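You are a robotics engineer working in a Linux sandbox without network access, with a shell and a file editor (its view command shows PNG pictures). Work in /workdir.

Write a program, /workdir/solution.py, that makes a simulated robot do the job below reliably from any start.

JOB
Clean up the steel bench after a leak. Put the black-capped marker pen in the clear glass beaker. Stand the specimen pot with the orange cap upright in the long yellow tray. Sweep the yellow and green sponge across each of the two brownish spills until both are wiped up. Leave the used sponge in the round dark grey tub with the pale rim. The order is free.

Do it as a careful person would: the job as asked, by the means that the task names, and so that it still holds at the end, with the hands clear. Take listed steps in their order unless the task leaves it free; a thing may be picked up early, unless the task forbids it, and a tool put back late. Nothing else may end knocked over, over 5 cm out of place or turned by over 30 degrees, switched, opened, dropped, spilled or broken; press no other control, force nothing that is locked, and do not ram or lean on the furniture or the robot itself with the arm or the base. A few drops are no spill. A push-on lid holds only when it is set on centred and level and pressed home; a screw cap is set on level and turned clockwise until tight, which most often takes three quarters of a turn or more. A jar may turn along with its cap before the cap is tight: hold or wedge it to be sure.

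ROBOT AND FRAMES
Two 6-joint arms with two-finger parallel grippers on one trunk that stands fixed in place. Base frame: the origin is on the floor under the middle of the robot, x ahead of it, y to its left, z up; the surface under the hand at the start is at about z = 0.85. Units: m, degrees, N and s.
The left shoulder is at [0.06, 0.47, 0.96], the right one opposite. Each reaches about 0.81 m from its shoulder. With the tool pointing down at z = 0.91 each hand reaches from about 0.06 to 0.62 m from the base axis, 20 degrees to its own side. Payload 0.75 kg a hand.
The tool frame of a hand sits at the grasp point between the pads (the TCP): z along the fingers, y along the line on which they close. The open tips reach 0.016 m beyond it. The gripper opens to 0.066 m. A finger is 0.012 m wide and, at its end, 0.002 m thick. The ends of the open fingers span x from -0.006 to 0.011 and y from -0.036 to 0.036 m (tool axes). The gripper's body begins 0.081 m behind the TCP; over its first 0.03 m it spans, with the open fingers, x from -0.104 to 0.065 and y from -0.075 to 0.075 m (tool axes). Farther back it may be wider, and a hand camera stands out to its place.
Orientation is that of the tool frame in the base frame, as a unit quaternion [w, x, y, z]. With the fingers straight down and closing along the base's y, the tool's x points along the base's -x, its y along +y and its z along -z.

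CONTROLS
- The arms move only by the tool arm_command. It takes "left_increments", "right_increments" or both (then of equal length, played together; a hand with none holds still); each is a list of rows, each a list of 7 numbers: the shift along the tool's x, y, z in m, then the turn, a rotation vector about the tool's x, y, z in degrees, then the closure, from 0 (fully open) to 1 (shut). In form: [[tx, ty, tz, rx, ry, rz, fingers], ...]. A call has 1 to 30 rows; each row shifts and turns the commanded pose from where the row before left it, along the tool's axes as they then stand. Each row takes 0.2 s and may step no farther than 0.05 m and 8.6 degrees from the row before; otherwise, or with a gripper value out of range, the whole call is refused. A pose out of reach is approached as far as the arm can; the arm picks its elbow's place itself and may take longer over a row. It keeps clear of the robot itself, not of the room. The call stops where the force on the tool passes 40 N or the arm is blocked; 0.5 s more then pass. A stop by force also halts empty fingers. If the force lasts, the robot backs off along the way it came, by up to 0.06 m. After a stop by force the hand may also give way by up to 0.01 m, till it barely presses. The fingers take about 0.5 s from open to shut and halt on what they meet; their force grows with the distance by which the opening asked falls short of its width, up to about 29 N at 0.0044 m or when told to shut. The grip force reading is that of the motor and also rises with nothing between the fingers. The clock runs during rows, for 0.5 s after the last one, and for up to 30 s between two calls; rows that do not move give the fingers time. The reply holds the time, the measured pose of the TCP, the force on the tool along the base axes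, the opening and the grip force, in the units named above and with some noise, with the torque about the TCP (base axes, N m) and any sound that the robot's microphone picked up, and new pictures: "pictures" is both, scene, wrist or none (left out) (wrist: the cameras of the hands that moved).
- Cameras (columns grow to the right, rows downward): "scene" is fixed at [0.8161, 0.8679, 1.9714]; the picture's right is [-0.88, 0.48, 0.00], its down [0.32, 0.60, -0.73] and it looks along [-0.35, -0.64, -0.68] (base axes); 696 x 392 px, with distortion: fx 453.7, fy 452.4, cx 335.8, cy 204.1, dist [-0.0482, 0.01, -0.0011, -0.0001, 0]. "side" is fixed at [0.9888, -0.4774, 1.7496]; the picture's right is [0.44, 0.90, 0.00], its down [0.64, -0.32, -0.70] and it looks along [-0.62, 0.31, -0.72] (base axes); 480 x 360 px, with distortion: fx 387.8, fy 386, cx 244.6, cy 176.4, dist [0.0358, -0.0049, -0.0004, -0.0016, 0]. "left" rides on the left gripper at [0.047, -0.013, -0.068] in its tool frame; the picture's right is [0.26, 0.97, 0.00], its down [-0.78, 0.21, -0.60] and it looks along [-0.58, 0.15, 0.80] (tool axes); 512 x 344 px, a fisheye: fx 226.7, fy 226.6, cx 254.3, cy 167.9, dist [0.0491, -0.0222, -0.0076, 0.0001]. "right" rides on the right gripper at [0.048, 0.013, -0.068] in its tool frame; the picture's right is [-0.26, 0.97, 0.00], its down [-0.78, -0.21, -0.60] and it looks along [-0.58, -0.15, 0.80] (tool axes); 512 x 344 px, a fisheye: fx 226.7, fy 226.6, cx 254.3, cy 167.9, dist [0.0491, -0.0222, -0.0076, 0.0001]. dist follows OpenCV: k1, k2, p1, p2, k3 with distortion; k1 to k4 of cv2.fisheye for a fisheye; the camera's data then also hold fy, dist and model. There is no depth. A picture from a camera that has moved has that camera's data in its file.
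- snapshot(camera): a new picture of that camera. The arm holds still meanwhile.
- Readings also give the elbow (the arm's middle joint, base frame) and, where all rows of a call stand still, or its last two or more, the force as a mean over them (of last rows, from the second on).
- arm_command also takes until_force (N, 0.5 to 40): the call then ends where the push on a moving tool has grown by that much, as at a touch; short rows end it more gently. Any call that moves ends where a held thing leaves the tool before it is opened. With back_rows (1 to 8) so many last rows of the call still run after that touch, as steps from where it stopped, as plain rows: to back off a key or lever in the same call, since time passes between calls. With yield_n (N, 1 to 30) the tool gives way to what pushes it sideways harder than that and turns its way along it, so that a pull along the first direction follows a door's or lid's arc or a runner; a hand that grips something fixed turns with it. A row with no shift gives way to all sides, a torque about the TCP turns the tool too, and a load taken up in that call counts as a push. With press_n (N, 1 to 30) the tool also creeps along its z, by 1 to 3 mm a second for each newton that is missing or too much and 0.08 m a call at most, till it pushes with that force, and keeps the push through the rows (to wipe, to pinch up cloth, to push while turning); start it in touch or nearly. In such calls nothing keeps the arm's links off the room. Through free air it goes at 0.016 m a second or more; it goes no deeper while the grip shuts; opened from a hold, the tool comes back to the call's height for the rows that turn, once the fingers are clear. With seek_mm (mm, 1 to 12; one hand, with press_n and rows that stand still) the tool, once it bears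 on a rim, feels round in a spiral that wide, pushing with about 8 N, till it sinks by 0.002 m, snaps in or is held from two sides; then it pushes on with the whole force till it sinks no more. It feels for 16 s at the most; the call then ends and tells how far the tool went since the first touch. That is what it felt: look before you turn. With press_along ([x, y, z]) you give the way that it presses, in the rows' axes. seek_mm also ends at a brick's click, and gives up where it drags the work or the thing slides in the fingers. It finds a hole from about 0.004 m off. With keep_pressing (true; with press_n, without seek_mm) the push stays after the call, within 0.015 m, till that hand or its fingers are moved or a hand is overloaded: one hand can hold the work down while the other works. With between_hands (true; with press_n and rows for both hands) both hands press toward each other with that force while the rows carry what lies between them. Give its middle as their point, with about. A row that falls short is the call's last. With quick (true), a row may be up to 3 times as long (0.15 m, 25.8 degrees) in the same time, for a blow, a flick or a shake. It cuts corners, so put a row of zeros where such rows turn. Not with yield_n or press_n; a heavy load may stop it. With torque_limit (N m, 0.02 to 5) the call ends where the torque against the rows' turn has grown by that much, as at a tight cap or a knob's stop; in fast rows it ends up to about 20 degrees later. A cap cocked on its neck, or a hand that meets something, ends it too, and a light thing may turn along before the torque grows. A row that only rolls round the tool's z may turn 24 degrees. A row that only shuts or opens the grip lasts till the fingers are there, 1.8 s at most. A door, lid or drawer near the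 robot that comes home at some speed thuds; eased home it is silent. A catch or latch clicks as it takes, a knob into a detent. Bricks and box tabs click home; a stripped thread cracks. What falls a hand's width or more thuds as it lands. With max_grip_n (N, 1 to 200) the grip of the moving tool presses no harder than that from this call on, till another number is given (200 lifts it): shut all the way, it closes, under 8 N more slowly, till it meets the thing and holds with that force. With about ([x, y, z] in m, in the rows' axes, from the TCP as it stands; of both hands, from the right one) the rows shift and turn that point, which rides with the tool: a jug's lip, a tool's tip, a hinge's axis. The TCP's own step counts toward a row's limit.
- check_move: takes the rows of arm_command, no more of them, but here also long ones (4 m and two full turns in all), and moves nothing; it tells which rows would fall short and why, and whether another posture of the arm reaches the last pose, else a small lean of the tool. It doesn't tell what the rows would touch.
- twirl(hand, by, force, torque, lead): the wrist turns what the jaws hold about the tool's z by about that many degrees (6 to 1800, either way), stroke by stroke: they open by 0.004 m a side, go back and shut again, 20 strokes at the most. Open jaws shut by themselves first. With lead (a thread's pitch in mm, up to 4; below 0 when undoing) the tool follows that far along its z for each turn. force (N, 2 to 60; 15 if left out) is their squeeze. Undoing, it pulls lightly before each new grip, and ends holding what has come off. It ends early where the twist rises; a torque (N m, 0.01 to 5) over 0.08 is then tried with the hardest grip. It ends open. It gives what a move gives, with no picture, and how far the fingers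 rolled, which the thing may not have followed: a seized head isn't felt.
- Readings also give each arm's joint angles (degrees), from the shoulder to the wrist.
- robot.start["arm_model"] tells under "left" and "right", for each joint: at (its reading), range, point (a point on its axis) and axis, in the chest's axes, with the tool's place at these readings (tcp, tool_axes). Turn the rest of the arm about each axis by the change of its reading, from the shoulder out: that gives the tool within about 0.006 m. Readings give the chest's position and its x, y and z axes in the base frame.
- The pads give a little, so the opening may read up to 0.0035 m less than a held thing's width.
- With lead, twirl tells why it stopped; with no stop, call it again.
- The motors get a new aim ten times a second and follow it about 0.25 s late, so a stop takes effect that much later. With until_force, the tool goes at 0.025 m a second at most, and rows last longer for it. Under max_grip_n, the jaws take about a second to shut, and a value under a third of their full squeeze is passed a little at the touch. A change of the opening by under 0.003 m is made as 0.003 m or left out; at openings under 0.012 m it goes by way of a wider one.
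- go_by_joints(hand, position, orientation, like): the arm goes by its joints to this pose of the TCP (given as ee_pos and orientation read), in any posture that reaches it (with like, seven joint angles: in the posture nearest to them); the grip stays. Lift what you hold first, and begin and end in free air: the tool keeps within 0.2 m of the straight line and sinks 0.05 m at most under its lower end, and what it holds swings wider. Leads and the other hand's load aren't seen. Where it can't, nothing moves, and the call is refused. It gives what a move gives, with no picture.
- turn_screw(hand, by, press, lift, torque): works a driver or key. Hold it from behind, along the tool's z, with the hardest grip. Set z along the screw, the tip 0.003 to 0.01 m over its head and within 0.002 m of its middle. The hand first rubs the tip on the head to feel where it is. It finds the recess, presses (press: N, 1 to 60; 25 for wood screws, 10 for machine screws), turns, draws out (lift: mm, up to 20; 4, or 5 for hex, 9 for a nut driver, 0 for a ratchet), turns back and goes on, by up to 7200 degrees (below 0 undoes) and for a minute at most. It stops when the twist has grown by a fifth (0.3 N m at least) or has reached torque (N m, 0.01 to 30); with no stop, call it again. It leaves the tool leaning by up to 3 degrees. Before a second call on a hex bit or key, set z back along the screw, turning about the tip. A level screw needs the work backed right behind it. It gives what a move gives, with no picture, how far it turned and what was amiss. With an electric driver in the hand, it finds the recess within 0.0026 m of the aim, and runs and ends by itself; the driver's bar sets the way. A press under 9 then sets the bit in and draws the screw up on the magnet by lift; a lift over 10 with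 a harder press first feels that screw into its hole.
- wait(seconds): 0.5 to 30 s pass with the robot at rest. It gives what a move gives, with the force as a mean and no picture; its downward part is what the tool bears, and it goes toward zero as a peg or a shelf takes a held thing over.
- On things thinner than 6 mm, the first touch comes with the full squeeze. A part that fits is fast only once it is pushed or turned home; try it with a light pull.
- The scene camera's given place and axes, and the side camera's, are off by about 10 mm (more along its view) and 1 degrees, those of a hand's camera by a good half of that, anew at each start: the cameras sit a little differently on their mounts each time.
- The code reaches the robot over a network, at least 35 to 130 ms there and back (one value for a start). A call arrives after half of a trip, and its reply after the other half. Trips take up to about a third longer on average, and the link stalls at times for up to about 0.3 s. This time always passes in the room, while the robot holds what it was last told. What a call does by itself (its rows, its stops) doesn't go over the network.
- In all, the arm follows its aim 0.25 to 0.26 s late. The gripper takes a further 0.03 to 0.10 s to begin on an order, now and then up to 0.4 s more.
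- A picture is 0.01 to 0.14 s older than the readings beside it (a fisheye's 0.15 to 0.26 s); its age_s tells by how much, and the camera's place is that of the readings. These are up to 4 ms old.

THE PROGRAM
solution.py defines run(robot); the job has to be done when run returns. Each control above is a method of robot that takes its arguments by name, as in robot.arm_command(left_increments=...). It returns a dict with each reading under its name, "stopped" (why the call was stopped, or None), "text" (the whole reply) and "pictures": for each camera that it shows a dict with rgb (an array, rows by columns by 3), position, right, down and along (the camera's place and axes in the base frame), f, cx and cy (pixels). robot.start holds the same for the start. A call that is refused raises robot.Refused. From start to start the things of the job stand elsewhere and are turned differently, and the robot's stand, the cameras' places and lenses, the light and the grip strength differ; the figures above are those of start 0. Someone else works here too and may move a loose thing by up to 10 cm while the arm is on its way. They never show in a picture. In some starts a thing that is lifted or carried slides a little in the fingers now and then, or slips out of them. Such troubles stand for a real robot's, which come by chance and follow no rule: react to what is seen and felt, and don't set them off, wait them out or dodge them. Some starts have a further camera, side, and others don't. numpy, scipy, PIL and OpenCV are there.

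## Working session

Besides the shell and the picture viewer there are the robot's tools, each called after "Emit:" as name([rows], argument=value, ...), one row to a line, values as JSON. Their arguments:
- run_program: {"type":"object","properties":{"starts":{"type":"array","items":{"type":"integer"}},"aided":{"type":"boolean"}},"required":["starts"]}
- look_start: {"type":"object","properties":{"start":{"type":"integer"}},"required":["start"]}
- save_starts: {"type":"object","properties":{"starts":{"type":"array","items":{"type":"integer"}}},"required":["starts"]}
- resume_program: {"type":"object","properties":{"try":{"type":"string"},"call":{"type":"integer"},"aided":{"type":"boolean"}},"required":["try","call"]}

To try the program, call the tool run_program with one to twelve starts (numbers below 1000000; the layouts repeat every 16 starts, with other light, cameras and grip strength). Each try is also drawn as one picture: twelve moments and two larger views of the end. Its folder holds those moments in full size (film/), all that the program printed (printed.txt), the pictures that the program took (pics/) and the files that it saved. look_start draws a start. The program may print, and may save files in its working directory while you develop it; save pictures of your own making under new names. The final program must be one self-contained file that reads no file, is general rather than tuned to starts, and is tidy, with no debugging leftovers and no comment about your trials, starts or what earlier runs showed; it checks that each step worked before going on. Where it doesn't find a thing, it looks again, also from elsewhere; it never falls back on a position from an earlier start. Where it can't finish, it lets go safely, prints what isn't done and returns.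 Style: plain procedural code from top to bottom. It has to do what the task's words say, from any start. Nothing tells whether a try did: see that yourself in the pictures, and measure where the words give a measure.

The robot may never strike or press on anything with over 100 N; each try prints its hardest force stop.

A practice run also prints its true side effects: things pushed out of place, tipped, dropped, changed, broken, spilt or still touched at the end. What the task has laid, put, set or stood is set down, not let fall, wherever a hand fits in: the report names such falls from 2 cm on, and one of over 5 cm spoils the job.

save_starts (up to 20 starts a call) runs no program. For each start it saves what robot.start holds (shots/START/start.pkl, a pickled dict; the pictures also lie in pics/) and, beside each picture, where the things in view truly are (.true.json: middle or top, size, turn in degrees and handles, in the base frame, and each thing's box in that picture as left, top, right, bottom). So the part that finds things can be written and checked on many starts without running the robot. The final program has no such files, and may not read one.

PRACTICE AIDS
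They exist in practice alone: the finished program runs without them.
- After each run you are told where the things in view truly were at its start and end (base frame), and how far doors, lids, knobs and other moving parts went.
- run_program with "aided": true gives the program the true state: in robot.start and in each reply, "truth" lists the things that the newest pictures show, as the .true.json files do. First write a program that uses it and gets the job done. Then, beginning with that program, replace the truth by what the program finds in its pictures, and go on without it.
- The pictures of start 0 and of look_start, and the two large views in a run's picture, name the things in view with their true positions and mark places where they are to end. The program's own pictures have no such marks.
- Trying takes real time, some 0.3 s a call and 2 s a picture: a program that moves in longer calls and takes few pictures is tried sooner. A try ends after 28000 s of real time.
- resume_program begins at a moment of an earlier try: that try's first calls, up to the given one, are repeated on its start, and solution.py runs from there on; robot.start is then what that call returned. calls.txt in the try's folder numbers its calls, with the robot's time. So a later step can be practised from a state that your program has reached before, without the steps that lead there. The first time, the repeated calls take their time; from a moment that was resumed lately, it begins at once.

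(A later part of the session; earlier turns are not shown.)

```bash
cd /workdir && cat src/60_find.py src/70_track.py src/75_spill.py
```

```text
# ---------------------------------------------------------------- finding the things

def ring(radius, zs=(0.0,), count=40):
    a = np.linspace(0, 2 * np.pi, count, endpoint=False)
    return np.vstack([np.column_stack([radius * np.cos(a), radius * np.sin(a), np.full(count, z)]) for z in zs])


def rounded_box(length, width, zs, radius):
    corners = grid([radius - length / 2, length / 2 - radius], [radius - width / 2, width / 2 - radius], [0.0])
    return np.vstack([ring(radius, zs, 16) + corner for corner in corners])


def rod(radius, xs):
    return ring(radius, xs, 20)[:, [2, 0, 1]]


# The forms in which the things can rest on the bench, and the height of each one's origin. Its x is along its length.
HEIGHT = {'sponge': 0.882, 'sponge on edge': 0.915, 'pot': 0.9145, 'lying pot': 0.871, 'pen': 0.859, 'beaker': 0.945,
          'tray': 0.886, 'tub': 0.99, 'rack': 0.9}
SPONGE_PAD = rounded_box(0.095, 0.065, (-0.007, 0.0), 0.007)
SPONGE = rounded_box(0.095, 0.065, (-0.032, 0.0), 0.007)
SPONGE_ON_EDGE = rounded_box(0.095, 0.032, (-0.065, 0.0), 0.004)
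POT_CAP = ring(0.021, (-0.0065, 0.0065))
LYING_CAP, LYING_BODY = rod(0.021, (-0.0065, 0.0065)), rod(0.0195, (0.0065, 0.0645))
BEAKER_RIM = ring(0.0345)
TRAY = grid(np.linspace(-0.117, 0.117, 9), [-0.0275, 0.0275], [-0.036, 0.0])
TUB_MOUTH = ring(0.076)
RIMS = {'tray': TRAY[TRAY[:, 2] == 0], 'beaker': BEAKER_RIM, 'tub': TUB_MOUTH}
RACK = grid([-0.074, 0.074], [-0.037, 0.037], [-0.05, 0.0])


def ramp(value, low, high):
    return np.clip((value - low) / (high - low), 0, 1)


def colour_score(pic, colour):
    """From 0 to 1: how much each pixel looks like this colour."""
    if colour not in pic:
        hue, saturation, value = cv2.split(cv2.cvtColor(pic['rgb'], cv2.COLOR_RGB2HSV))
        red, green, blue = cv2.split(pic['rgb'])
        if colour == 'green':
            score = ramp(np.minimum(green - red, 1.5 * (green - blue)) / (green + 20), 0.04, 0.26)
        elif colour == 'orange':
            yellowest = 27 + 10 * ramp(value / value.max(), 0.8, 0.92)     # strong light turns the cap yellowish
            score = ramp(saturation, 0.12, 0.48) * ramp(hue, 0, 7) * ramp(hue - yellowest, 7, 0) * ramp(value, 70, 130)
            bleached = ramp(np.abs(saturation - 0.35), 0.25, 0.1) * ramp(np.abs(hue - 40), 17, 12)
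            score = np.maximum(score, bleached * ramp(value / value.max(), 0.95, 0.98))
        elif colour == 'yellow':
            score = ramp(saturation, 0.25, 0.7) * ramp(np.abs(hue - 46), 18, 11) * ramp(value, 25, 50)
        elif colour == 'foam':
            score = np.maximum(colour_score(pic, 'green'), ramp(saturation, 0.2, 0.5) * ramp(np.abs(hue - 55), 17, 12))
        elif colour == 'blue':
            score = ramp(saturation, 0.25, 0.6) * ramp(np.abs(hue - 217), 20, 12)
        elif colour == 'tan':
            score = ramp(saturation, 0.06, 0.3) * ramp(np.abs(hue - 36), 32, 22) * ramp(value, 80, 120)
        elif colour == 'vivid':
            score = colour_score(pic, 'orange') * ramp(saturation, 0.15, 0.7) * ramp(value, 110, 190)
            score = np.maximum(score, ramp(saturation, 0.55, 0.7) * ramp(hue, 20, 17) * ramp(value, 70, 100))
        elif colour == 'reddish':
            score = ramp(colour_score(pic, 'vivid'), 0.3, 0.5) * ramp(hue, 27, 24)
        elif colour == 'dark':
            score = np.log(150 / (value + 15))
        else:
            around = cv2.morphologyEx(value, cv2.MORPH_CLOSE, np.ones((9, 9), np.uint8))
            score = ramp(1 - value / (around + 5), 0.04, 0.4) * ramp(value, 20, 50)
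        pic[colour] = score.astype(np.float32)
    return pic[colour]


CELL = 0.002
MAP_XY = np.stack(np.meshgrid(np.arange(0.1, 0.8, CELL), np.arange(-0.85, 0.85, CELL)), -1)
OFFSETS = CELL * np.stack(np.meshgrid(np.arange(-24, 25), np.arange(-24, 25)), -1)


def top_view(pic, score, height):
    """The score laid onto the level plane at this height, and where that plane is in view."""
    pixels = project(pic, np.dstack([MAP_XY, np.full(MAP_XY.shape[:2], height)]))
    steep = pic['at'][2] - height > 0.3 * np.linalg.norm(MAP_XY - pic['at'][:2], axis=-1)
    in_view = steep & (sample(pic['hidden'].astype(np.float32), pixels, 1) == 0)
    return sample(score, pixels) * in_view, in_view


def in_work_area(points):
    """Within the arms' reach, and in front of the row of equipment in which the tube rack stands."""
    back = world['rack']['centre'][0] - 0.02 if 'rack' in world else 0.74
    nearest = np.min([np.linalg.norm(points[..., :2] - SHOULDER[h][:2], axis=-1) for h in HANDS], 0)
    return (points[..., 0] < back) & (nearest < 0.78)


def patches(mask, smallest, largest):
    """Connected patches of a top view with an area (m2) in this range: their points, middle and long direction."""
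    count, labels, stats, _ = cv2.connectedComponentsWithStats(mask.astype(np.uint8))
    found = []
    for i in sorted(range(1, count), key=lambda i: -stats[i, 4]):
        if smallest < stats[i, 4] * CELL ** 2 < largest:
            points = MAP_XY[labels == i]
            middle, size, angle = cv2.minAreaRect(points.astype(np.float32))
            found.append({'points': points, 'middle': np.array(middle), 'yaw': angle + 90 * (size[1] > size[0])})
    return found[:8]


def peaks(match, count):
    """The cells of a top view's highest peaks within the work area."""
    match, found = match * in_work_area(MAP_XY), []
    while len(found) < count and match.max() > 0.02:
        found.append(np.unravel_index(match.argmax(), match.shape))
        match[np.linalg.norm(MAP_XY - MAP_XY[found[-1]], axis=-1) < 0.025] = 0
    return found


def mean_over(view, window):
    """A top view averaged over a window, which is given on OFFSETS."""
    return cv2.filter2D(view, -1, np.float32(window) / window.sum())


def mean_over_ring(view, inner, outer):
    radius = np.linalg.norm(OFFSETS, axis=-1)
    return mean_over(view, (radius >= inner) & (radius < outer))


def fit_resting(pic, form, score, outline, middle, yaw, **options):
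    """Fit a thing that rests on the bench. Height and tilt give a little, since the camera's pose is not exact."""
    centre = np.array([middle[0], middle[1], HEIGHT[form]])
    give = 0.004 + 0.03 * np.linalg.norm((centre - pic['at'])[:2]) if pic['hand'] else 0.002
    tilt = 1.5 if pic['hand'] else 0.3
    fit = fit_outline(pic, score, outline, centre, turn(2, yaw), [0.04, 0.04, give, tilt, tilt, 25], **options)
    fit.update(form=form, yaw=bearing(fit['axes'][:, 0]))
    if abs(fit['centre'][2] - centre[2]) > 0.016 + 3 * give or fit['axes'][2, 2] < np.cos(np.radians(11)):
        fit['support'] = 0.0
    return fit


def mean_inside(pic, image, fit, points):
    """Mean of an image over points of a fitted thing, as far as they are in view."""
    pixels = project(pic, fit['centre'] + points @ fit['axes'].T)[None]
    in_view = sample(pic['hidden'].astype(np.float32), pixels, 1) == 0
    return sample(image, pixels)[in_view].mean() if in_view.any() else np.nan


def last_place(name):
    return [(world[name]['centre'], world[name]['yaw'])] if name in world else []


def coloured_candidates(pic, name, form, colour, body, areas, fill=0.5):
    """Fits of a one-coloured body, begun at each patch of its colour and at the place where it last was."""
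    score = colour_score(pic, colour)
    view = top_view(pic, score, HEIGHT[form] + body[:, 2].mean())[0]
    mask = cv2.morphologyEx(np.uint8(view > 0.55), cv2.MORPH_CLOSE, np.ones((3, 3), np.uint8))
    seeds = [(p['middle'], p['yaw']) for p in patches(mask, *areas)] + last_place(name)
    if form == 'pot':
        discs = mean_over_ring(view, 0, 0.019) - 0.7 * mean_over_ring(view, 0.027, 0.035)
        seeds += [(MAP_XY[cell], 0) for cell in peaks(discs, 3)]
    spans = (25, 14, 8, 4, 2) if pic['hand'] else (6, 4, 2)
    fits = [fit_resting(pic, form, score, outline_of(body), middle, yaw, reaches=spans) for middle, yaw in seeds]
    inner = body.mean(0) + 0.6 * (body - body.mean(0))
    return [f for f in fits if not mean_inside(pic, score, f, inner) < fill]


def lying_pot_candidates(pic):
    """A fallen pot shows as an orange band with its brown body beside it."""
    vivid, cap = colour_score(pic, 'vivid'), cv2.dilate(colour_score(pic, 'reddish'), np.ones((3, 3), np.uint8))
    brown = np.float32(ramp(pic['rgb'][..., 2], 105, 70)) * (1 - colour_score(pic, 'yellow')) * (1 - vivid)
    band, neck = rod(0.02, [0.0])[1:10], grid([0.014, 0.02], [-0.006, 0.0, 0.006], [0.017])
    body = grid([0.02, 0.035, 0.055], [-0.012, 0.0, 0.012], [0.01])
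    seeds = last_place('pot')
    for cell in peaks(mean_over_ring(top_view(pic, cap, HEIGHT['lying pot'] + 0.01)[0], 0, 0.018), 2):
        middle = np.r_[MAP_XY[cell], HEIGHT['lying pot']]
        shares = [mean_inside(pic, brown, {'centre': middle, 'axes': turn(2, yaw)}, body) for yaw in range(0, 360, 20)]
        seeds += [(middle, yaw) for yaw in 20 * np.argsort(-np.nan_to_num(shares))[:6]]
    outline, spans = outline_of(LYING_CAP, LYING_BODY), (16, 10, 6, 3, 2) if pic['hand'] else (5, 3, 2)
    fits = [fit_resting(pic, 'lying pot', vivid, outline, *seed, reaches=spans, contrast=0.2) for seed in seeds]
    return [f for f in fits if mean_inside(pic, cap, f, band) > 0.3 and mean_inside(pic, brown, f, body) > 0.12
            and not mean_inside(pic, vivid, f, neck) > 0.6]


def pot_candidates(pic):
    """The pot is known by its orange cap. If it has been handled and then missed, it may have fallen over."""
    fits = coloured_candidates(pic, 'pot', 'pot', 'orange', POT_CAP, (0.0006, 0.006))
    if 'pot' in rig['handled'] and world.get('pot', {}).get('form') != 'pot':
        fits += lying_pot_candidates(pic)
    return fits


def sponge_candidates(pic):
    """The sponge is known by its green pad, or by its whole outline where the pad isn't on top."""
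    fits = coloured_candidates(pic, 'sponge', 'sponge', 'green', SPONGE_PAD, (0.0015, 0.012), 0.3)
    if not any(f['support'] > 0.8 and f['in_view'] > 0.5 for f in fits):
        for form, body in (('sponge', SPONGE), ('sponge on edge', SPONGE_ON_EDGE)):
            fits += coloured_candidates(pic, 'sponge', form, 'foam', body, (0.002, 0.016))
    return fits


def pen_outline(eye, barrel=False):
    """Points and tangents round the pen's black plug, and round its black cap or else along its white barrel."""
    facing = unit(eye * [0, 1, 1])
    length, side = np.array([1.0, 0, 0]), np.cross([1.0, 0, 0], facing)
    flanks = [(-0.0605, 0.02, 0.008, 12, -1) if barrel else (0.02, 0.0675, 0.009, 14, 1),
              (-0.0605, -0.0675, 0.008, 2, 1)]
    rings = [(0.02, 0.009, 1, 1), (-0.0605, 0.009, 1, -1), (-0.0675, 0.008, -1 if eye[0] < -0.0675 else 1, 1),
             (0.0675, 0.008, -1 if eye[0] > 0.0675 else 1, -1)]
    points, tangents = [], []
    for (start, end, radius, count, sense), s in product(flanks, (-1, 1)):
        points += [x * length + s * radius * side for x in np.linspace(start, end, count + 2)[1:-1]]
        tangents += [sense * s * length] * count
    for (x, radius, flip, sense), a in product(rings[:3] if barrel else rings, np.linspace(-1.1, 1.1, 7)):
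        points.append(x * length + radius * (flip * np.cos(a) * facing + np.sin(a) * side))
        tangents.append(sense * (np.cos(a) * side - flip * np.sin(a) * facing))
    return np.array(points), -np.array(tangents)


def looks_like_pen(pic, fit):
    light = pic['rgb'].min(-1)
    cap, barrel = (mean_inside(pic, light, fit, grid(np.linspace(a, b, 8), [-0.005, 0.0, 0.005], [0.004]))
                   for a, b in ((0.03, 0.06), (-0.05, 0.005)))
    return barrel > 110 and cap < 0.65 * barrel


def pen_match(view, yaw):
    """At each place: how far a bar is darker than both its flanks and than a light bar in line with it."""
    bar = mean_over(view, (np.abs(OFFSETS @ turn(2, yaw)[:2, :2]) < [0.017, 0.006]).all(-1))

    def at(x, y):
        return np.roll(bar, tuple(np.int32(np.round(turn(2, yaw)[:2, :2] @ [-x, -y] / CELL))), (1, 0))

    cap, barrel = at(0.042, 0), np.maximum(at(-0.003, 0), at(-0.04, 0))
    match = np.minimum(cap - np.maximum(at(0.042, -0.02), at(0.042, 0.02)), 0.5 * (cap - barrel))
    return match + np.minimum(np.minimum(at(-0.02, -0.02), at(-0.02, 0.02)) - barrel, 0.4)


def pen_candidates(pic):
    """The pen is a black cap in line with a white barrel. Where it lay before, barrel and plug will do."""
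    dark = colour_score(pic, 'dark')
    view = top_view(pic, dark, HEIGHT['pen'])[0]
    match = np.array([pen_match(view, yaw) for yaw in range(0, 360, 10)])
    seeds = [(MAP_XY[cell], 10 * match[:, cell[0], cell[1]].argmax()) for cell in peaks(match.max(0), 20)]
    seeds = [(middle, yaw) for middle, yaw in seeds
             if looks_like_pen(pic, {'centre': np.r_[middle, HEIGHT['pen']], 'axes': turn(2, yaw)})]
    seeds = seeds[:4] + last_place('pen')
    spans = (14, 9, 6, 3, 2) if pic['hand'] else (4, 3, 2)
    fits = []
    for outline in (pen_outline, lambda eye: pen_outline(eye, barrel=True)):
        if not fits or max(f['support'] for f in fits) < 0.7:
            tried = [fit_resting(pic, 'pen', dark, outline, *seed, reaches=spans, contrast=0.18) for seed in seeds]
            fits += [f for f in tried if looks_like_pen(pic, f)]
        seeds = last_place('pen')
    return fits


def beaker_candidates(pic):
    """Of the glass only the rim shows well: a thin dark ring with the plain bench behind it."""
    line = colour_score(pic, 'line')
    view = top_view(pic, line, HEIGHT['beaker'])[0]
    inner, rim, outer = (mean_over_ring(view, *radii) for radii in ((0.023, 0.029), (0.0325, 0.0365), (0.04, 0.046)))
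    seeds = [(MAP_XY[cell], 0) for cell in peaks(2 * rim - inner - outer, 4)] + last_place('beaker')
    fits = [fit_resting(pic, 'beaker', line, outline_of(BEAKER_RIM), middle, 0, reaches=(7, 4, 2), line=True)
            for middle, _ in seeds]
    return [f for f in fits if mean_inside(pic, line, f, np.vstack([ring(0.028), ring(0.041)]))
            < 0.35 * mean_inside(pic, line, f, BEAKER_RIM)]


def tub_candidates(pic):
    """The tub is a wide dark mouth inside a pale ring."""
    dark = np.float32(ramp(pic['rgb'].max(-1), 150, 70))
    view = top_view(pic, dark, HEIGHT['tub'])[0]
    mask = cv2.morphologyEx(np.uint8(view > 0.5), cv2.MORPH_OPEN, np.ones((7, 7), np.uint8))
    seeds = [(p['middle'], 0) for p in patches(mask, 0.005, 0.025)] + last_place('tub')
    fits = [fit_resting(pic, 'tub', dark, outline_of(TUB_MOUTH), middle, 0, reaches=spans) for middle, _ in seeds
            for spans in ([(40, 20, 10, 5, 3), (20, 10, 5, 3)] if pic['hand'] else [(8, 4, 2)])]
    return [f for f in fits
            if mean_inside(pic, dark, f, ring(0.092)) < 0.3 and mean_inside(pic, dark, f, ring(0.069)) > 0.7]


def tray_candidates(pic):
    return coloured_candidates(pic, 'tray', 'tray', 'yellow', TRAY, (0.006, 0.05), 0.2)


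def rack_candidates(pic):
    return coloured_candidates(pic, 'rack', 'rack', 'blue', RACK, (0.005, 0.035))


def candidates(pic, name):
    return {'pot': pot_candidates, 'sponge': sponge_candidates, 'pen': pen_candidates, 'beaker': beaker_candidates,
            'tub': tub_candidates, 'tray': tray_candidates, 'rack': rack_candidates}[name](pic)
# ---------------------------------------------------------------- keeping track of the things

THINGS = ('rack', 'tub', 'tray', 'beaker', 'pot', 'sponge', 'pen')
SURE = {'rack': 0.6, 'tub': 0.7, 'tray': 0.7, 'beaker': 0.78, 'pot': 0.9, 'lying pot': 0.78, 'sponge': 0.85,
        'sponge on edge': 0.85, 'pen': 0.8}
SYMMETRY = {'rack': 180, 'tray': 180, 'sponge': 180, 'sponge on edge': 180, 'pen': 360, 'lying pot': 360}


def apart(a, b):
    return np.linalg.norm((a['centre'] - b['centre'])[:2])


def turned(a, b):
    """Degrees by which a thing is turned from one sighting to another."""
    return wrap(b['yaw'] - a['yaw'], SYMMETRY[b['form']]) if b['form'] in SYMMETRY else 0.0


def alike(a, b):
    return a['form'] == b['form'] and apart(a, b) < 0.042 and abs(turned(a, b)) < 20


def resting(form, place, yaw, doubt=0.01):
    return {'form': form, 'centre': np.r_[place[:2], HEIGHT[form]], 'yaw': yaw * (form in SYMMETRY), 'doubt': doubt}


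def doubt(pic, point):
    """About how far off a picture places this point."""
    return 0.003 + (0.06 * np.sum((point - pic['at']) ** 2) / (pic['at'][2] - BENCH) if pic['hand'] else 0.022)


def sighting(pic, name):
    """The best fit that convinces on its own, or a fair one that lies where the thing was. Else None."""
    old, good = world.get(name), []
    for fit in candidates(pic, name):
        if name == 'tray' and old and fit['in_view'] < 0.6:     # with its ends hidden it can't be placed lengthways
            fit['centre'] = fit['centre'] - along(fit['yaw']) * ((fit['centre'] - old['centre']) @ along(fit['yaw']))
        fit['expected'] = old is not None and alike(old, fit)
        margin = fit['support'] - SURE[fit['form']]
        if fit['expected']:
            enough = {'tray': 0.18, 'tub': 0.12}.get(name, 0.3)
            convincing = margin > -0.2 * min(2 * fit['in_view'], 1) and fit['in_view'] > enough
        else:
            convincing = margin > 0 and fit['in_view'] > 0.8 and not (old and apart(old, fit) > 0.14)
        if convincing and (name == 'rack' or in_work_area(fit['centre'])):
            good.append(fit)
    if not good:
        return None
    fit = max(good, key=lambda f: f['support'] * np.sqrt(f['in_view']))
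    fit['yaw'] = old['yaw'] + turned(old, fit) if fit['expected'] else fit['yaw'] * (fit['form'] in SYMMETRY)
    fit['doubt'] = doubt(pic, fit['centre']) / fit['in_view']
    return fit


def agree(name, pics):
    """Place a thing where most of the pictures put it."""
    world.pop(name, None)
    fits = [fit for fit in (sighting(pic, name) for pic in pics) if fit]
    groups = [[g for g in fits if alike(f, g)] for f in fits]
    if groups:
        group = max(groups, key=lambda group: sum(f['support'] ** 4 / f['doubt'] for f in group))
        weights = [f['doubt'] ** -2 for f in group]
        centre = np.average([f['centre'] for f in group], 0, weights)
        yaw = group[0]['yaw'] + np.average([turned(group[0], f) for f in group], 0, weights)
        world[name] = resting(group[0]['form'], centre, yaw, sum(weights) ** -0.5)


def refresh(pic, name):
    """Take a thing to be where this picture shows it. Returns the sighting."""
    fit = sighting(pic, name)
    if fit:
        world[name] = dict(world[name], lost=False, **fit)
    return fit


def update(pic, target):
    """Refresh the target, and any other thing that the picture shows better than before or in a new place."""
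    for name in [n for n in THINGS if n not in (target, 'rack') and n in world and not world[n].get('away')]:
        old = world[name]
        old['doubt'] *= 1.1
        fit = sighting(pic, name) if np.linalg.norm(old['centre'] - pic['at']) < 0.42 else None
        if fit and (fit['doubt'] < old['doubt'] if fit['expected'] else apart(fit, old) > 2.5 * fit['doubt']):
            world[name] = dict(old, **resting(fit['form'], fit['centre'], fit['yaw'], fit['doubt']))
    return refresh(pic, target)


def obstacles(ignore=()):
    """What stands on the bench, as blocks."""
    sizes = {'tub': (0.99, 0.108, (0, 0)), 'tray': (0.892, 0, (0.122, 0.028)), 'beaker': (0.945, 0.038, (0, 0)),
             'pot': (0.925, 0.021, (0, 0)), 'lying pot': (0.892, 0.021, (0.05, 0)), 'pen': (0.868, 0.009, (0.06, 0)),
             'sponge': (0.882, 0, (0.048, 0.033)), 'sponge on edge': (0.915, 0, (0.048, 0.016))}
    if 'pen' not in world or world['pen'].get('lost'):     # then it may be sticking out of the beaker
        sizes['beaker'] = (0.985, 0.065, (0, 0))
    things = [world[name] for name in sizes if name in world and name not in ignore]
    blocks = [block(thing['centre'], *sizes[thing['form']], thing['yaw']) for thing in things if not thing.get('away')]
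    if 'rack' in world:
        x, y = world['rack']['centre'][:2]
        blocks += [block([x, y], 0.957, 0, (0.028, 0.065)),                  # its tubes
                   block([x + 0.46, y + 0.42], 0.9, 0, (0.5, 0.5)),          # the rack and what stands to its left
                   block([x, y - 0.4], 0.868, 0.047, (0, 0.195)),            # dishes
                   block([x + 0.44, y - 0.48], 0.885, 0, (0.5, 0.09)),       # turntable
                   block([x + 0.56, y], 1.0, 0, (0.5, 1.5)),                 # instruments behind
                   block([x + 0.48, y - 1.08], 1.2, 0, (0.5, 0.5))]          # wire loops and incubator
    return blocks
# ---------------------------------------------------------------- finding the spills

def stains(pic, level, smallest):
    """Brownish patches on the bare bench."""
    score = colour_score(pic, 'tan').copy()
    for name, radius, top in (('pot', 0.035, 0.925), ('sponge', 0.068, 0.915), ('tub', 0.12, 0.995)):
        if name in world and not world[name].get('away'):
            score[covered(pic, np.r_[world[name]['centre'][:2], 0] + ring(radius, (BENCH - 0.02, top), 12))] = 0
    view, in_view = top_view(pic, score, BENCH)
    mask = (view > level) & in_work_area(MAP_XY + [0.04, 0])
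    if 'tray' in world:
        mask &= footprint_gap(MAP_XY, block(world['tray']['centre'], 0, 0, (0.122, 0.028), world['tray']['yaw'])) > 0.05
    found = patches(cv2.morphologyEx(np.uint8(mask), cv2.MORPH_CLOSE, np.ones((5, 5), np.uint8)), smallest, 0.01)
    unseen = MAP_XY[cv2.morphologyEx(np.uint8(in_view), cv2.MORPH_GRADIENT, np.ones((3, 3), np.uint8)) > 0]
    for patch in found:
        patch['whole'] = np.linalg.norm(unseen[:, None] - patch['points'][::7], axis=-1).min(initial=1) > 0.006
        patch['doubt'] = doubt(pic, np.r_[patch['middle'], BENCH])
    return found


def find_spills(pics):
    """The two brownish patches on which the pictures agree best: the points of each, and those left to wipe."""
    found = [patch for pic in pics for patch in stains(pic, 0.45, 0.0008)]
    spills = []
    while found and len(spills) < 2:
        groups = [[q for q in found if np.linalg.norm(q['middle'] - p['middle']) < 0.05] for p in found]
        group = max(groups, key=lambda group: sum(len(p['points']) for p in group))
        weights = [(len(p['points']) / p['doubt']) ** 2 * (1 if p['whole'] else 0.1) for p in group]
        middle = np.average([p['middle'] for p in group], 0, weights)
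        best = group[np.argmax(weights)]
        points = best['points'] + middle - best['middle']
        spills.append({'points': points, 'left': points, 'passes': 0})
        found = [p for p in found if np.linalg.norm(p['middle'] - middle) > 0.07]
    return spills
```

```bash
cd /workdir && sed -n 1,300p src/80_act.py
```

```text
# ---------------------------------------------------------------- going and looking

PARK = {hand: (SHOULDER[hand] + [0.26, 0, 0.18], tool_axes(0, 0)) for hand in HANDS}
SURVEY = {'right': ((0.3, -0.35, 10, 0), (0.3, -0.14, 20, 0), (0.38, -0.2, 15, 10)),    # x, y, heading, lean
          'left': ((0.3, 0.13, -20, 0), (0.39, 0.19, -15, 10), (0.37, 0.32, -10, 0),
                   (0.44, 0.44, 0, 0), (0.29, 0.45, 0, 0))}


def load_points(held):
    return None if held is None else held['centre'] + GRIP[held['form']]['shape'] @ held['axes'].T


def holder(name):
    return next((hand for hand in HANDS if rig[hand]['held'] and rig[hand]['held']['name'] == name), None)


def way_to(hand, pose):
    return route(hand, tcp(hand), pose, obstacles(), opening(hand), load_points(rig[hand]['held']))


def go(hand, pose):
    """Go round the obstacles to a pose, with the other arm out of the way."""
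    other = HANDS[hand == 'left']
    if pose is not PARK[hand] and np.linalg.norm(tcp(other)[0] - PARK[other][0]) > 0.03:
        go(other, PARK[other])
    poses, room = way_to(hand, pose)
    if room < 0:
        raise Trouble('no clear way for the %s hand' % hand)
    move(hand, poses)


def go_to_best(hand, options):
    """Go to the cheapest of the options (cost, pose, details) to which there is a way. Returns its details.

    Poses from which the work has gone wrong before cost more.
    """
    def total(option):
        place, axes = option[1]
        failures = sum(np.linalg.norm(place - p) < 0.03 and np.linalg.norm(axes - a) < 0.7 for p, a in rig['shunned'])
        return option[0] + 3 * failures

    for _, pose, details in sorted([option for option in options if option[0] < np.inf], key=total)[:12]:
        if way_to(hand, pose)[1] > 0.003:
            rig['chosen'] = pose
            go(hand, pose)
            return details
    raise Trouble('no room for the %s hand to work in' % hand)


def look_at(hand, points, distance, earlier=()):
    """Take a picture from where the points are best in view, and from another side than the earlier pictures."""
    middle, options = points.mean(0), []
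    blocks, load = obstacles(), load_points(rig[hand]['held'])
    offsets = [[0, aside, distance] for aside in (0.0, -0.1, 0.1)]
    if load is None:
        offsets = [offsets[0], [-0.5 * distance, 0, 0.85 * distance]]
    for heading in bearing(middle - SHOULDER[hand]) + np.arange(-120, 121, 30):
        for lean in (-12, 0, 15, 30):
            for offset in offsets:
                axes = tool_axes(heading, lean)
                pose = middle - axes @ offset, axes
                side = unit(pose[0] + axes @ rig[hand]['view']['at'] - middle)
                cost = strain(hand, [pose], blocks, opening(hand), load) + abs(lean) / 15 + 3 * (1 - side[2])
                cost += 20 * (1 - share_in_view(hand, pose, points)) + np.linalg.norm(axes - tcp(hand)[1]) / 2
                cost += 12 * max([0.0] + [0.8 - np.linalg.norm(side - unit(pic['at'] - middle)) for pic in earlier])
                options.append((cost, pose, None))
    go_to_best(hand, options)
    return look(hand)


def peer_at(hand, points):
    """Take a picture from a pose near the present one at which the load hides least of the points."""
    (place, axes), options = tcp(hand), []
    heading, lean = heading_and_lean(axes)
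    blocks, load = obstacles(), load_points(rig[hand]['held'])
    for shift in grid(np.arange(-0.08, 0.09, 0.04), np.arange(-0.08, 0.09, 0.04), [0.0, 0.05]):
        for change in (-30, -15, 0, 15, 30):
            pose = place + turn(2, heading) @ shift, tool_axes(heading, lean + change)
            cost = 20 * (1 - share_in_view(hand, pose, points)) + 20 * np.linalg.norm(shift) + abs(change) / 20
            options.append((cost, pose))
    options = sorted(options, key=lambda option: option[0])[:120]
    go_to_best(hand, [(cost + strain(hand, [pose], blocks, opening(hand), load), pose, None) for cost, pose in options])
    return look(hand)


def sweep(hand):
    """Pictures of the hand's half of the bench; the first ones also serve to measure how its camera sits."""
    pics, plain = [], [read_picture(rig['robot'].start['pictures'][hand])]
    aside = (0, 1, -1)[rig['surveys'] % 3]
    for x, y, heading, lean in SURVEY[hand]:
        go(hand, (np.array([x, y + 0.03 * aside, 1.13]), tool_axes(heading + 25 * aside, lean)))
        plain.append(snapshot(hand))
        if not rig[hand]['measured'] and len(plain) > 2:
            rig[hand]['measured'] = measure_mount(hand, plain) > 0.8
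        pics.append((plain[-1], rig['reply']))
    now = rig['reply']
    for pic, rig['reply'] in pics:
        attach_to_hand(pic, hand)
    rig['reply'] = now
    return [pic for pic, _ in pics]


def fixed_pictures():
    return [look(camera) for camera in rig['robot'].start['pictures'] if camera not in HANDS]


def survey(names):
    """Look over the whole bench, each time from other places, and place these things anew. Returns the pictures."""
    pics = sweep('right') + sweep('left') + fixed_pictures()
    rig['surveys'] += 1
    for name in names:
        agree(name, pics)
    return pics


def nearest_hand(point):
    return min(HANDS, key=lambda hand: np.linalg.norm(point[:2] - SHOULDER[hand][:2]))


def find_again(name):
    """Look for a thing round the place where it last was, then all over the bench."""
    if name in world:
        point = np.r_[world[name]['centre'][:2], BENCH]
        hand = nearest_hand(point)
        pics = [look_at(hand, point + ring(0.09, count=12), 0.24)]
        pics.append(look_at(hand, point + ring(0.09, count=12), 0.24, pics))
        agree(name, pics + fixed_pictures())
    if name not in world and rig['surveys'] < 5:
        survey([name])
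    if name not in world:
        raise Trouble('the %s is nowhere to be seen' % name)


def locate(name):
    """A thing as it was last seen; one that has been missed is looked for first."""
    if name not in world or world[name].get('lost'):
        find_again(name)
    return world[name]


def confirmed(name, test):
    """Whether one of up to four pictures of a thing, taken from different sides, passes the test."""
    hand, pics = nearest_hand(locate(name)['centre']), []
    for count in range(4):
        points = world[name]['centre'] + ring(0.04, count=8)
        pics.append(look_at(hand, points, 0.13, pics[1:]) if count else look(hand))
        if update(pics[-1], name) and test(pics[-1]):
            return True
    return False


def is_inside(name, vessel, test):
    """Whether a thing that was last seen at a vessel, or is nowhere on the bench, shows in that vessel."""
    if holder(name) or vessel not in world:
        return False
    if name in world and not (world[name].get('lost') and apart(world[name], world[vessel]) < 0.15):
        return False
    inside = confirmed(vessel, test)
    if inside or name in world:
        world[name] = dict(world.get(name) or resting(name, world[vessel]['centre'], 0), lost=True, away=inside)
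    return inside


def rim_of(name):
    return world[name]['centre'] + RIMS[name] @ turn(2, world[name]['yaw']).T


def rim_is_hidden(hand, name):
    return share_in_view(hand, tcp(hand), rim_of(name)) < 0.45


def missed(name):
    """Note that a thing has to be looked for, and give the trouble to raise."""
    world[name]['lost'] = True
    return Trouble('the %s is not where it was' % name)


def home_in(hand, name, path_for):
    """From the first pose of a path to its second, which follow the thing as the hand's camera sees it.

    Where a load or the fingers hide most of a vessel's rim, the hand first looks at it from aside.
    """
    held = rig[hand]['held']
    if held:
        seen = not rim_is_hidden(hand, name) and update(look(hand), name)
        if not seen and not update(peer_at(hand, rim_of(name)), name):
            raise missed(name)
        go(hand, path_for(world[name])[0])
    for step in range(6):
        before = world[name]
        pic = look(hand)
        if held:
            measure_load(hand, pic)
        if not update(pic, name) and not (held and rim_is_hidden(hand, name)):
            raise missed(name)
        if not alike(before, world[name]) or (step and apart(before, world[name]) > 0.025):
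            raise Trouble('the %s has been moved' % name)
        path = path_for(world[name])
        off = path[1][0] - tcp(hand)[0]
        if step and np.linalg.norm(off[:2]) < 0.002 + 0.002 * step and abs(off[2]) < 0.01:
            return path
        reach(hand, path[1])
    raise Trouble('the hand does not come to rest over the %s' % name)


# ---------------------------------------------------------------- taking hold

# For each form: the opening on the way in and when shut, the squeeze, the opening read in a hold, its outer points.
POT_SHAPE = np.vstack([ring(0.021, (0.0065, -0.0065), 12), ring(0.017, (-0.035, -0.0645), 12)])
GRIP = {'pot': {'open': OPEN, 'shut': 0.0, 'force': 18, 'reads': (0.028, 0.047), 'shape': POT_SHAPE},
        'pen': {'open': 0.046, 'shut': 0.0, 'force': 22, 'reads': (0.011, 0.03),
                'shape': ring(0.009, np.linspace(-0.0675, 0.0675, 7), 6)[:, [2, 0, 1]]},
        'sponge': {'open': OPEN, 'shut': 0.038, 'force': 200, 'reads': (0.03, 0.05),
                   'shape': grid(np.linspace(-0.0475, 0.0475, 5), [-0.0325, 0, 0.0325], [-0.032, 0])},
        'sponge on edge': {'open': OPEN, 'shut': 0.014, 'force': 200, 'reads': (0.008, 0.028),
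                           'shape': grid(np.linspace(-0.0475, 0.0475, 5), [-0.016, 0.016], [-0.065, -0.032, 0])}}
GRIP['lying pot'] = dict(GRIP['pot'], force=25)


def grasps(form, askew):
    """Ways to take a thing: the heading from its own, the lean, how far ahead of its middle, and a cost.

    In a tight place the pen may be taken askew; the shutting fingers then turn it.
    """
    if form == 'pot':
        return [{'turn': t, 'lean': lean, 'cost': abs(lean - 15) / 15}
                for t in range(0, 360, 15) for lean in (5, 15, 25, 35, 45)]
    if form == 'lying pot':
        return [{'turn': 180 * (lean < 0), 'lean': lean, 'cost': 0.0} for lean in (-35, -25, -15, 35, 45)]
    if form == 'pen':
        return [{'turn': t, 'lean': lean, 'shift': shift, 'skew': skew,
                 'cost': abs(lean - 25) / 15 + t / 180 + abs(skew) / 6}
                for t in (0, 180) for lean in (-15, 0, 10, 20, 30, 37) for shift in (-0.05, -0.02, 0.02)
                for skew in ((0, -17, 17, -33, 33) if askew else (0,))]
    return [{'turn': t, 'lean': lean, 'side': side, 'cost': abs(lean - 20) / 15}
            for t in (0, 180) for lean in (0, 10, 20, 28, 36) for side in (-1, 1)]


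def grasp_path(thing, grasp):
    """Two poses to look from, and the poses from there to the hold.

    The flat sponge is as wide as the open fingers. So the hand rolls aside, puts one finger down beside it, nudges it
    with that finger and meanwhile rolls level, which brings the other finger down clear of its edge.
    """
    heading = thing['yaw'] + grasp['turn']
    axes = tool_axes(heading + grasp.get('skew', 0), grasp['lean'])
    point = thing['centre'] + grasp.get('shift', 0) * along(heading)
    if thing['form'] != 'sponge':
        depth, back = {'pot': (0.002, 0.042), 'lying pot': (0.003, 0.042), 'pen': (0.009, 0.03),
                       'sponge on edge': (-0.022, 0.055)}[thing['form']]
        hold = point - axes @ [0.002, 0, depth], axes
        return [shifted(hold, back=back + 0.06), shifted(hold, back=back), hold]
    side, path = grasp['side'], []
    point = point + 0.008 * np.tan(np.radians(grasp['lean'])) * along(heading)
    for gap, depth, roll in ((0.008, -0.008, 18), (0.008, 0.008, 18), (-0.0015, 0.008, 16), (-0.001, 0.008, 9),
                             (-0.001, 0.008, 0), (-0.001, 0.019, 0)):
        rolled = Rotation.from_rotvec(np.radians(-side * roll) * along(heading)).as_matrix() @ axes
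        tip = point + side * (0.0325 + gap) * along(heading + 90) - depth * UP
        path.append((tip - rolled @ [0.003, side * 0.034, TIP], rolled))
    return [shifted(path[-1], back=0.11)] + path


def hold_of(name, thing, pose):
    """A thing's pose in the axes of a tool that has shut on it. A fallen pot is held as a tilted upright one."""
    heading = heading_and_lean(pose[1])[0]
    yaw = heading + 180 * round(wrap(thing['yaw'] - heading) / 180) * (SYMMETRY.get(thing['form']) == 360)
    form, tilt = ('pot', -90) if thing['form'] == 'lying pot' else (thing['form'], 0)
    return {'name': name, 'form': form, 'centre': (thing['centre'] - pose[0]) @ pose[1] * [1, 0, 1],
            'axes': pose[1].T @ turn(2, yaw) @ turn(1, tilt)}


def pose_with(held, centre, heading, lean):
    """The tool's pose that puts the middle of its load there."""
    axes = tool_axes(heading, lean)
    return centre - axes @ held['centre'], axes


def lean_for(up):
    """The lean at which this direction in the tool's axes points up."""
    return np.degrees(np.arctan2(-up[0], -up[2]))


def is_held_pen(pic, fit):
    """Whether a fit in the tool's axes passes between the pads and goes from light to dark where the cap begins."""
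    top = 0.006 * unit((pic['at'] - fit['centre']) @ fit['axes'] * [0, 1, 1])
    barrel, cap = (mean_inside(pic, pic['rgb'].min(-1), fit, top + grid(xs, [-0.003, 0, 0.003], [0]))
                   for xs in ((0.0, 0.004, 0.008), (0.032, 0.038, 0.044)))
    return np.linalg.norm(np.cross(fit['centre'] - PADS, fit['axes'][:, 0])) < 0.007 and barrel > 1.3 * cap


def measure_load(hand, pic):
    """The pen and the pot can turn and slide in the fingers: fit them anew, unless too much of them is hidden."""
    held = rig[hand]['held']
    if held['name'] == 'sponge':
        return
    colour, outline, spans = {'pen': ('dark', pen_outline, (16, 9, 5, 3, 2)),
                              'pot': ('orange', outline_of(POT_CAP), (25, 14, 8, 4, 2))}[held['name']]
    local = dict(rig[hand]['view'], hidden=pic['fingers'])
    fits = []
    for pitch, slide in product((0, -7, 7, -14, 14, -22, 22, -32, 32), (0, -0.005, 0.005, -0.012, 0.012)):
```

```bash
cd /workdir && sed -n 300,560p src/80_act.py
```

```text
    for pitch, slide in product((0, -7, 7, -14, 14, -22, 22, -32, 32), (0, -0.005, 0.005, -0.012, 0.012)):
        centre = PADS + turn(1, pitch) @ (held['centre'] + slide * held['axes'][:, 0] - PADS)
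        fit = fit_outline(local, colour_score(pic, colour), outline, centre, turn(1, pitch) @ held['axes'],
                          [0.006, 0.002, 0.004, 2, 6, 2], spans, 0.18)
        change = 3 * np.linalg.norm(fit['centre'] - held['centre']) + np.linalg.norm(fit['axes'] - held['axes']) / 8
        fit['merit'] = fit['support'] * np.sqrt(fit['in_view']) - change
        convincing = fit['support'] > 0.85 if held['name'] == 'pot' else fit['merit'] > 0.5 and is_held_pen(local, fit)
        if convincing and fit['in_view'] > 0.55:
            fits.append(fit)
    if fits:
        best = max(fits, key=lambda fit: fit['merit'])
        held.update(centre=best['centre'], axes=best['axes'])


def straddle(hand, grasp):
    """Get the fingers down on both sides of the flat sponge. If the second one dents its top, nudge it again."""
    for stages in ((2, 3, 4, 5), (3, 3, 4, 5), (3, 3, 4, 5)):
        for stage in stages:
            move_through(hand, [grasp_path(world['sponge'], grasp)[stage]])
            fit = refresh(look(hand), 'sponge')
        if fit and fit['support'] > 0.9:
            break
    move_through(hand, [grasp_path(world['sponge'], grasp)[6]])


def pick(hand, name, options):
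    """Take a thing with the best of these grasps (cost, grasp) and lift it."""
    form = world[name]['form']
    rig['handled'].add(name)
    set_fingers(hand, GRIP[form]['open'])
    grasp = go_to_best(hand, [(cost, grasp_path(world[name], g)[0], g) for cost, g in options])
    path = home_in(hand, name, lambda thing: grasp_path(thing, grasp))
    if clearance(hand, path[2:], obstacles([name]), opening(hand)) < 0:
        raise Trouble('no room for the fingers at the %s' % name)
    if form == 'pen':
        move_through(hand, [shifted(path[2], up=0.008)])
        lower(hand, shifted(path[2], up=-0.014))
        move(hand, [shifted(tcp(hand), up=0.001)])
    elif form == 'sponge':
        straddle(hand, grasp)
    else:
        reach(hand, path[2])
    set_fingers(hand, GRIP[form]['shut'], GRIP[form]['force'])
    rig[hand]['held'] = hold_of(name, world[name], tcp(hand))
    world[name]['away'] = True
    if not grips(hand):
        raise Trouble('the fingers missed the %s' % name)
    move_through(hand, [shifted(tcp(hand), up=0.045)])
    measure_load(hand, look(hand))


def let_go(hand):
    """Stop pressing, open the fingers, and note the thing where they held it."""
    follow(hand, [tcp(hand)])
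    held, (place, axes) = rig[hand]['held'], tcp(hand)
    rig[hand]['held'] = None
    set_fingers(hand, OPEN)
    world[held['name']] = resting(held['form'], place + axes @ held['centre'], bearing((axes @ held['axes'])[:, 0]))


def sponge_clings(hand):
    """Whether foam shows right at a fingertip or fills much of the picture, and isn't the sponge lying below."""
    pic, (place, axes) = look(hand), tcp(hand)
    foam = np.float32(colour_score(pic, 'foam') > 0.55)
    beside = place + grid([0.003], [-0.03, 0.03], [0.012, 0.016, 0.02]) @ axes.T
    touching = sample(cv2.blur(foam, (7, 7)), project(pic, beside)[None]).max() > 0.5
    return (foam.mean() > 0.1 or touching) and not refresh(pic, 'sponge')


def shed_sponge(hand):
    """Let the sponge go. Foam catches on a finger that is drawn off slowly, so the hand is snatched away."""
    held, low = rig[hand]['held'], tcp(hand)
    let_go(hand)
    for twist in (12, -12, 20, -20, None):
        away = 0.1 * unit(UP @ tcp(hand)[1] - UP)
        command(hand, [[*away.tolist(), 0.0, 0.0, 0.0, 0.0], [0.0] * 7], quick=True)
        if not sponge_clings(hand):
            return
        if twist:
            follow(hand, straight(tcp(hand), low) + straight(low, (low[0], turn(2, twist) @ low[1])), True)
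    set_fingers(hand, GRIP[held['form']]['shut'])
    rig[hand]['held'] = held
    world['sponge']['away'] = True
    raise Trouble('the sponge clings to the fingers')


def set_down(hand, pose):
    """Lower the load until it rests at about this pose."""
    move_through(hand, [shifted(pose, up=0.016)])
    if not lower(hand, shifted(pose, up=-0.025)):
        raise Trouble('nothing bears the %s' % rig[hand]['held']['name'])


def put_on_bench(hand, spots):
    """Lay or stand the load at the best of these spots (cost, spot), and draw the hand away."""
    held = rig[hand]['held']
    pose = go_to_best(hand, [(extra + cost, shifted(pose, up=0.045), pose)
                             for extra, spot in spots for cost, pose in bench_poses(hand, held, spot)])
    set_down(hand, pose)
    if held['name'] == 'sponge':
        shed_sponge(hand)
    else:
        let_go(hand)
        move_through(hand, [shifted(tcp(hand), back=0.04), shifted(tcp(hand), back=0.08, up=0.02)])


def bench_poses(hand, held, spot):
    """Poses, with their cost, that rest a load at a spot."""
    lean = lean_for(held['axes'][:, 2])
    if held['form'] == 'pot':
        headings = bearing(spot['centre'] - SHOULDER[hand]) + np.arange(-150, 151, 30)
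    else:
        ahead = bearing((tool_axes(0, lean) @ held['axes'])[:, 0])
        headings = spot['yaw'] - ahead + np.arange(0, 360, SYMMETRY[held['form']])
    poses = [pose_with(held, spot['centre'], heading, lean) for heading in headings]
    blocks, load = obstacles([held['name']]), load_points(held)
    return [(strain(hand, [pose, shifted(pose, back=0.08, up=0.02)], blocks, OPEN, load), pose) for pose in poses]


def possible_grasps(hand, name, thing, askew=False):
    """The grasps for which there is room, as their cost, the grasp and the hold that it gives."""
    blocks, width, possible = obstacles([name]), GRIP[thing['form']]['open'], []
    for grasp in grasps(thing['form'], askew):
        path = grasp_path(thing, grasp)
        cost = grasp['cost'] + strain(hand, path[:3] + path[-1:], blocks, width)
        held = hold_of(name, thing, path[-1])
        load = load_points(held)
        if cost < np.inf and not (grasp.get('skew') and clearance(hand, path[-1:], blocks, width, load) < 0):
            possible.append((cost, grasp, held))
    return possible


def rated(hand, possible, use):
    """These grasps, cheapest first, with the cost of what is then done with that hold."""
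    options = [(cost + use(hand, held), grasp) for cost, grasp, held in possible]
    return sorted([option for option in options if option[0] < np.inf], key=lambda option: option[0])


def remembered(use):
    """The same cost function, worked out once for each kind of hold."""
    known = {}

    def cost(hand, held):
        key = hand, tuple(np.round(held['centre'], 3) + 0), tuple(np.round(held['axes'][:, 0], 2) + 0)
        if key not in known:
            known[key] = use(hand, held)
        return known[key]
    return cost


def free_spots(name, hand):
    """Clear places on the bench that lie handy for this hand and near to the thing."""
    form = 'pot' if name == 'pot' else world[name]['form']
    back = max(world['rack']['centre'][0] - 0.11, world['front'] + 0.01)
    points = grid(np.arange(world['front'], back, 0.03), np.arange(-0.3, 0.5, 0.03), [HEIGHT[form]])
    gaps = np.min([footprint_gap(points, b) for b in obstacles([name])]
                  + [np.linalg.norm(points[:, None, :2] - spill['left'][::9], axis=-1).min(1, initial=1) + 0.02
                     for spill in world['spills']], 0)
    hands = hand, nearest_hand(world[name]['centre'])
    reaches = [np.linalg.norm((points - SHOULDER[h])[:, :2], axis=1) for h in hands]
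    costs = np.maximum(0.12 - gaps, 0) + sum(np.maximum(r - 0.52, 0) + np.maximum(0.3 - r, 0) for r in reaches)
    costs += 0.1 * np.linalg.norm(points - world[name]['centre'], axis=1)
    turns = (0, -35, 35, 90) if form in SYMMETRY else (0,)
    best = [points[i] for i in np.argsort(costs) if gaps[i] > 0.07][:10]
    return [resting(form, point, bearing(point - SHOULDER[hand]) + t) for point in best for t in turns]


def spots_for(hand, name, use):
    """Free spots on the bench, each with the cost of taking the thing from there."""
    return [(min([cost for cost, _ in rated(hand, possible_grasps(hand, name, spot), use)], default=np.inf), spot)
            for spot in free_spots(name, hand)]


def best_relay(hand, name, use, limit):
    """The cheapest way, under the limit, to move a thing to a spot from which this hand takes it well. Or None."""
    possible, relay = {carrier: possible_grasps(carrier, name, world[name], True) for carrier in HANDS}, None
    for after, spot in sorted(spots_for(hand, name, use), key=lambda option: option[0]):
        laying = remembered(lambda h, held: min(cost for cost, _ in bench_poses(h, held, spot)))
        for carrier in HANDS:
            first = rated(carrier, [option for option in possible[carrier] if option[0] + after < limit], laying)
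            if first and first[0][0] + after < limit:
                limit, relay = first[0][0] + after, (carrier, first, spot)
    return relay


def shove_path(thing, option):
    """Two poses to look from, then the shut fingertips go down beside the thing and push it along one of its axes."""
    way, axes = along(thing['yaw'] + option['way']), tool_axes(option['heading'], option['lean'])
    over = thing['centre'] + (BENCH - HEIGHT[thing['form']] + 0.06) * UP - TIP * axes[:, 2], axes
    touch = over[0] + (GRIP[thing['form']]['shape'] @ along(option['way'])).min() * way
    beside, beyond = (touch - option['gap'] * way, axes), (touch + option['length'] * way, axes)
    return [shifted(over, back=0.06), over, beside, shifted(beside, up=-0.06), shifted(beyond, up=-0.06), beyond]


def shove_options(hand, name):
    """Ways to push a thing over clear bench to where it can be taken."""
    thing, blocks, options = world[name], obstacles([name]), []
    outline = thing['centre'] + GRIP[thing['form']]['shape'] @ turn(2, thing['yaw']).T
    for way, length in product((0, 90, 180, 270), (0.045, 0.07, 0.095)):
        shift = length * along(thing['yaw'] + way)
        gaps = [min(footprint_gap(outline + t * shift, b).min() for b in blocks) for t in np.linspace(0, 1, 5)]
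        moved = dict(thing, centre=thing['centre'] + shift)
        if min(gaps) < min(gaps[0] - 0.006, 0.01) or moved['centre'][0] < world['front'] - 0.01:
            continue
        after = min([cost for h in HANDS for cost, _, _ in possible_grasps(h, name, moved, True)], default=np.inf)
        for gap, heading, lean in product((0.018, 0.034), range(0, 360, 30), (0, 20, 36)) if after < np.inf else ():
            option = {'way': way, 'length': length, 'gap': gap, 'heading': heading, 'lean': lean}
            path = shove_path(thing, option)
            if min(clearance(hand, path[:2], blocks), clearance(hand, path[2:4], obstacles(), 0.0)) > 0.006:
                options.append((after + 20 * length + strain(hand, path, blocks, 0.0), path[0], option))
    return [option for option in options if option[0] < np.inf]


def shove(name):
    """Push a thing out of a place that is too tight for the open fingers. Tells whether there was a way."""
    options = {hand: shove_options(hand, name) for hand in HANDS}
    hand = min(options, key=lambda hand: min([option[0] for option in options[hand]], default=np.inf))
    if not options[hand]:
        return False
    option = go_to_best(hand, options[hand])
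    path = home_in(hand, name, lambda thing: shove_path(thing, option))
    world[name]['lost'] = True
    set_fingers(hand, 0.0, 10)
    move_through(hand, [path[2], shifted(path[3], up=0.016)])
    lower(hand, shifted(path[3], up=-0.01))
    start = shifted(tcp(hand), up=0.003)
    end = start[0] + path[4][0] - path[3][0], start[1]
    move_through(hand, [start, end])
    move_through(hand, [(0.8 * end[0] + 0.2 * start[0], end[1]), path[5]])
    world[name]['centre'] = world[name]['centre'] + option['length'] * along(world[name]['yaw'] + option['way'])
    set_fingers(hand, OPEN)
    return True


def take(hand, name, use):
    """Have a thing in this hand, in a hold that suits its use, and return that hold.

    If the thing lies badly for that, either hand first carries or pushes it to a better spot.
    """
    use, other = remembered(use), holder(name)
    if any(rig[h]['held'] for h in HANDS if h != other):
        raise Trouble('a hand is still full')
    if other == hand and use(hand, rig[hand]['held']) < 25:
        return rig[hand]['held']
    if other:
        put_on_bench(other, spots_for(hand, name, use))
    for moves_left in (3, 2, 1, 0):
        direct = rated(hand, possible_grasps(hand, name, locate(name)), use)
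        cost = direct[0][0] if direct else np.inf
        relay = best_relay(hand, name, use, cost - 6) if moves_left and cost > 8 else None
        if relay:
            carrier, first, spot = relay
            pick(carrier, name, first)
            put_on_bench(carrier, [(0, spot)])
        elif direct:
            break
        elif not (moves_left and name != 'pot' and shove(name)):
            world[name]['lost'] = True
            raise Trouble('no way to take the %s' % name)
    pick(hand, name, direct)
    return rig[hand]['held']
```

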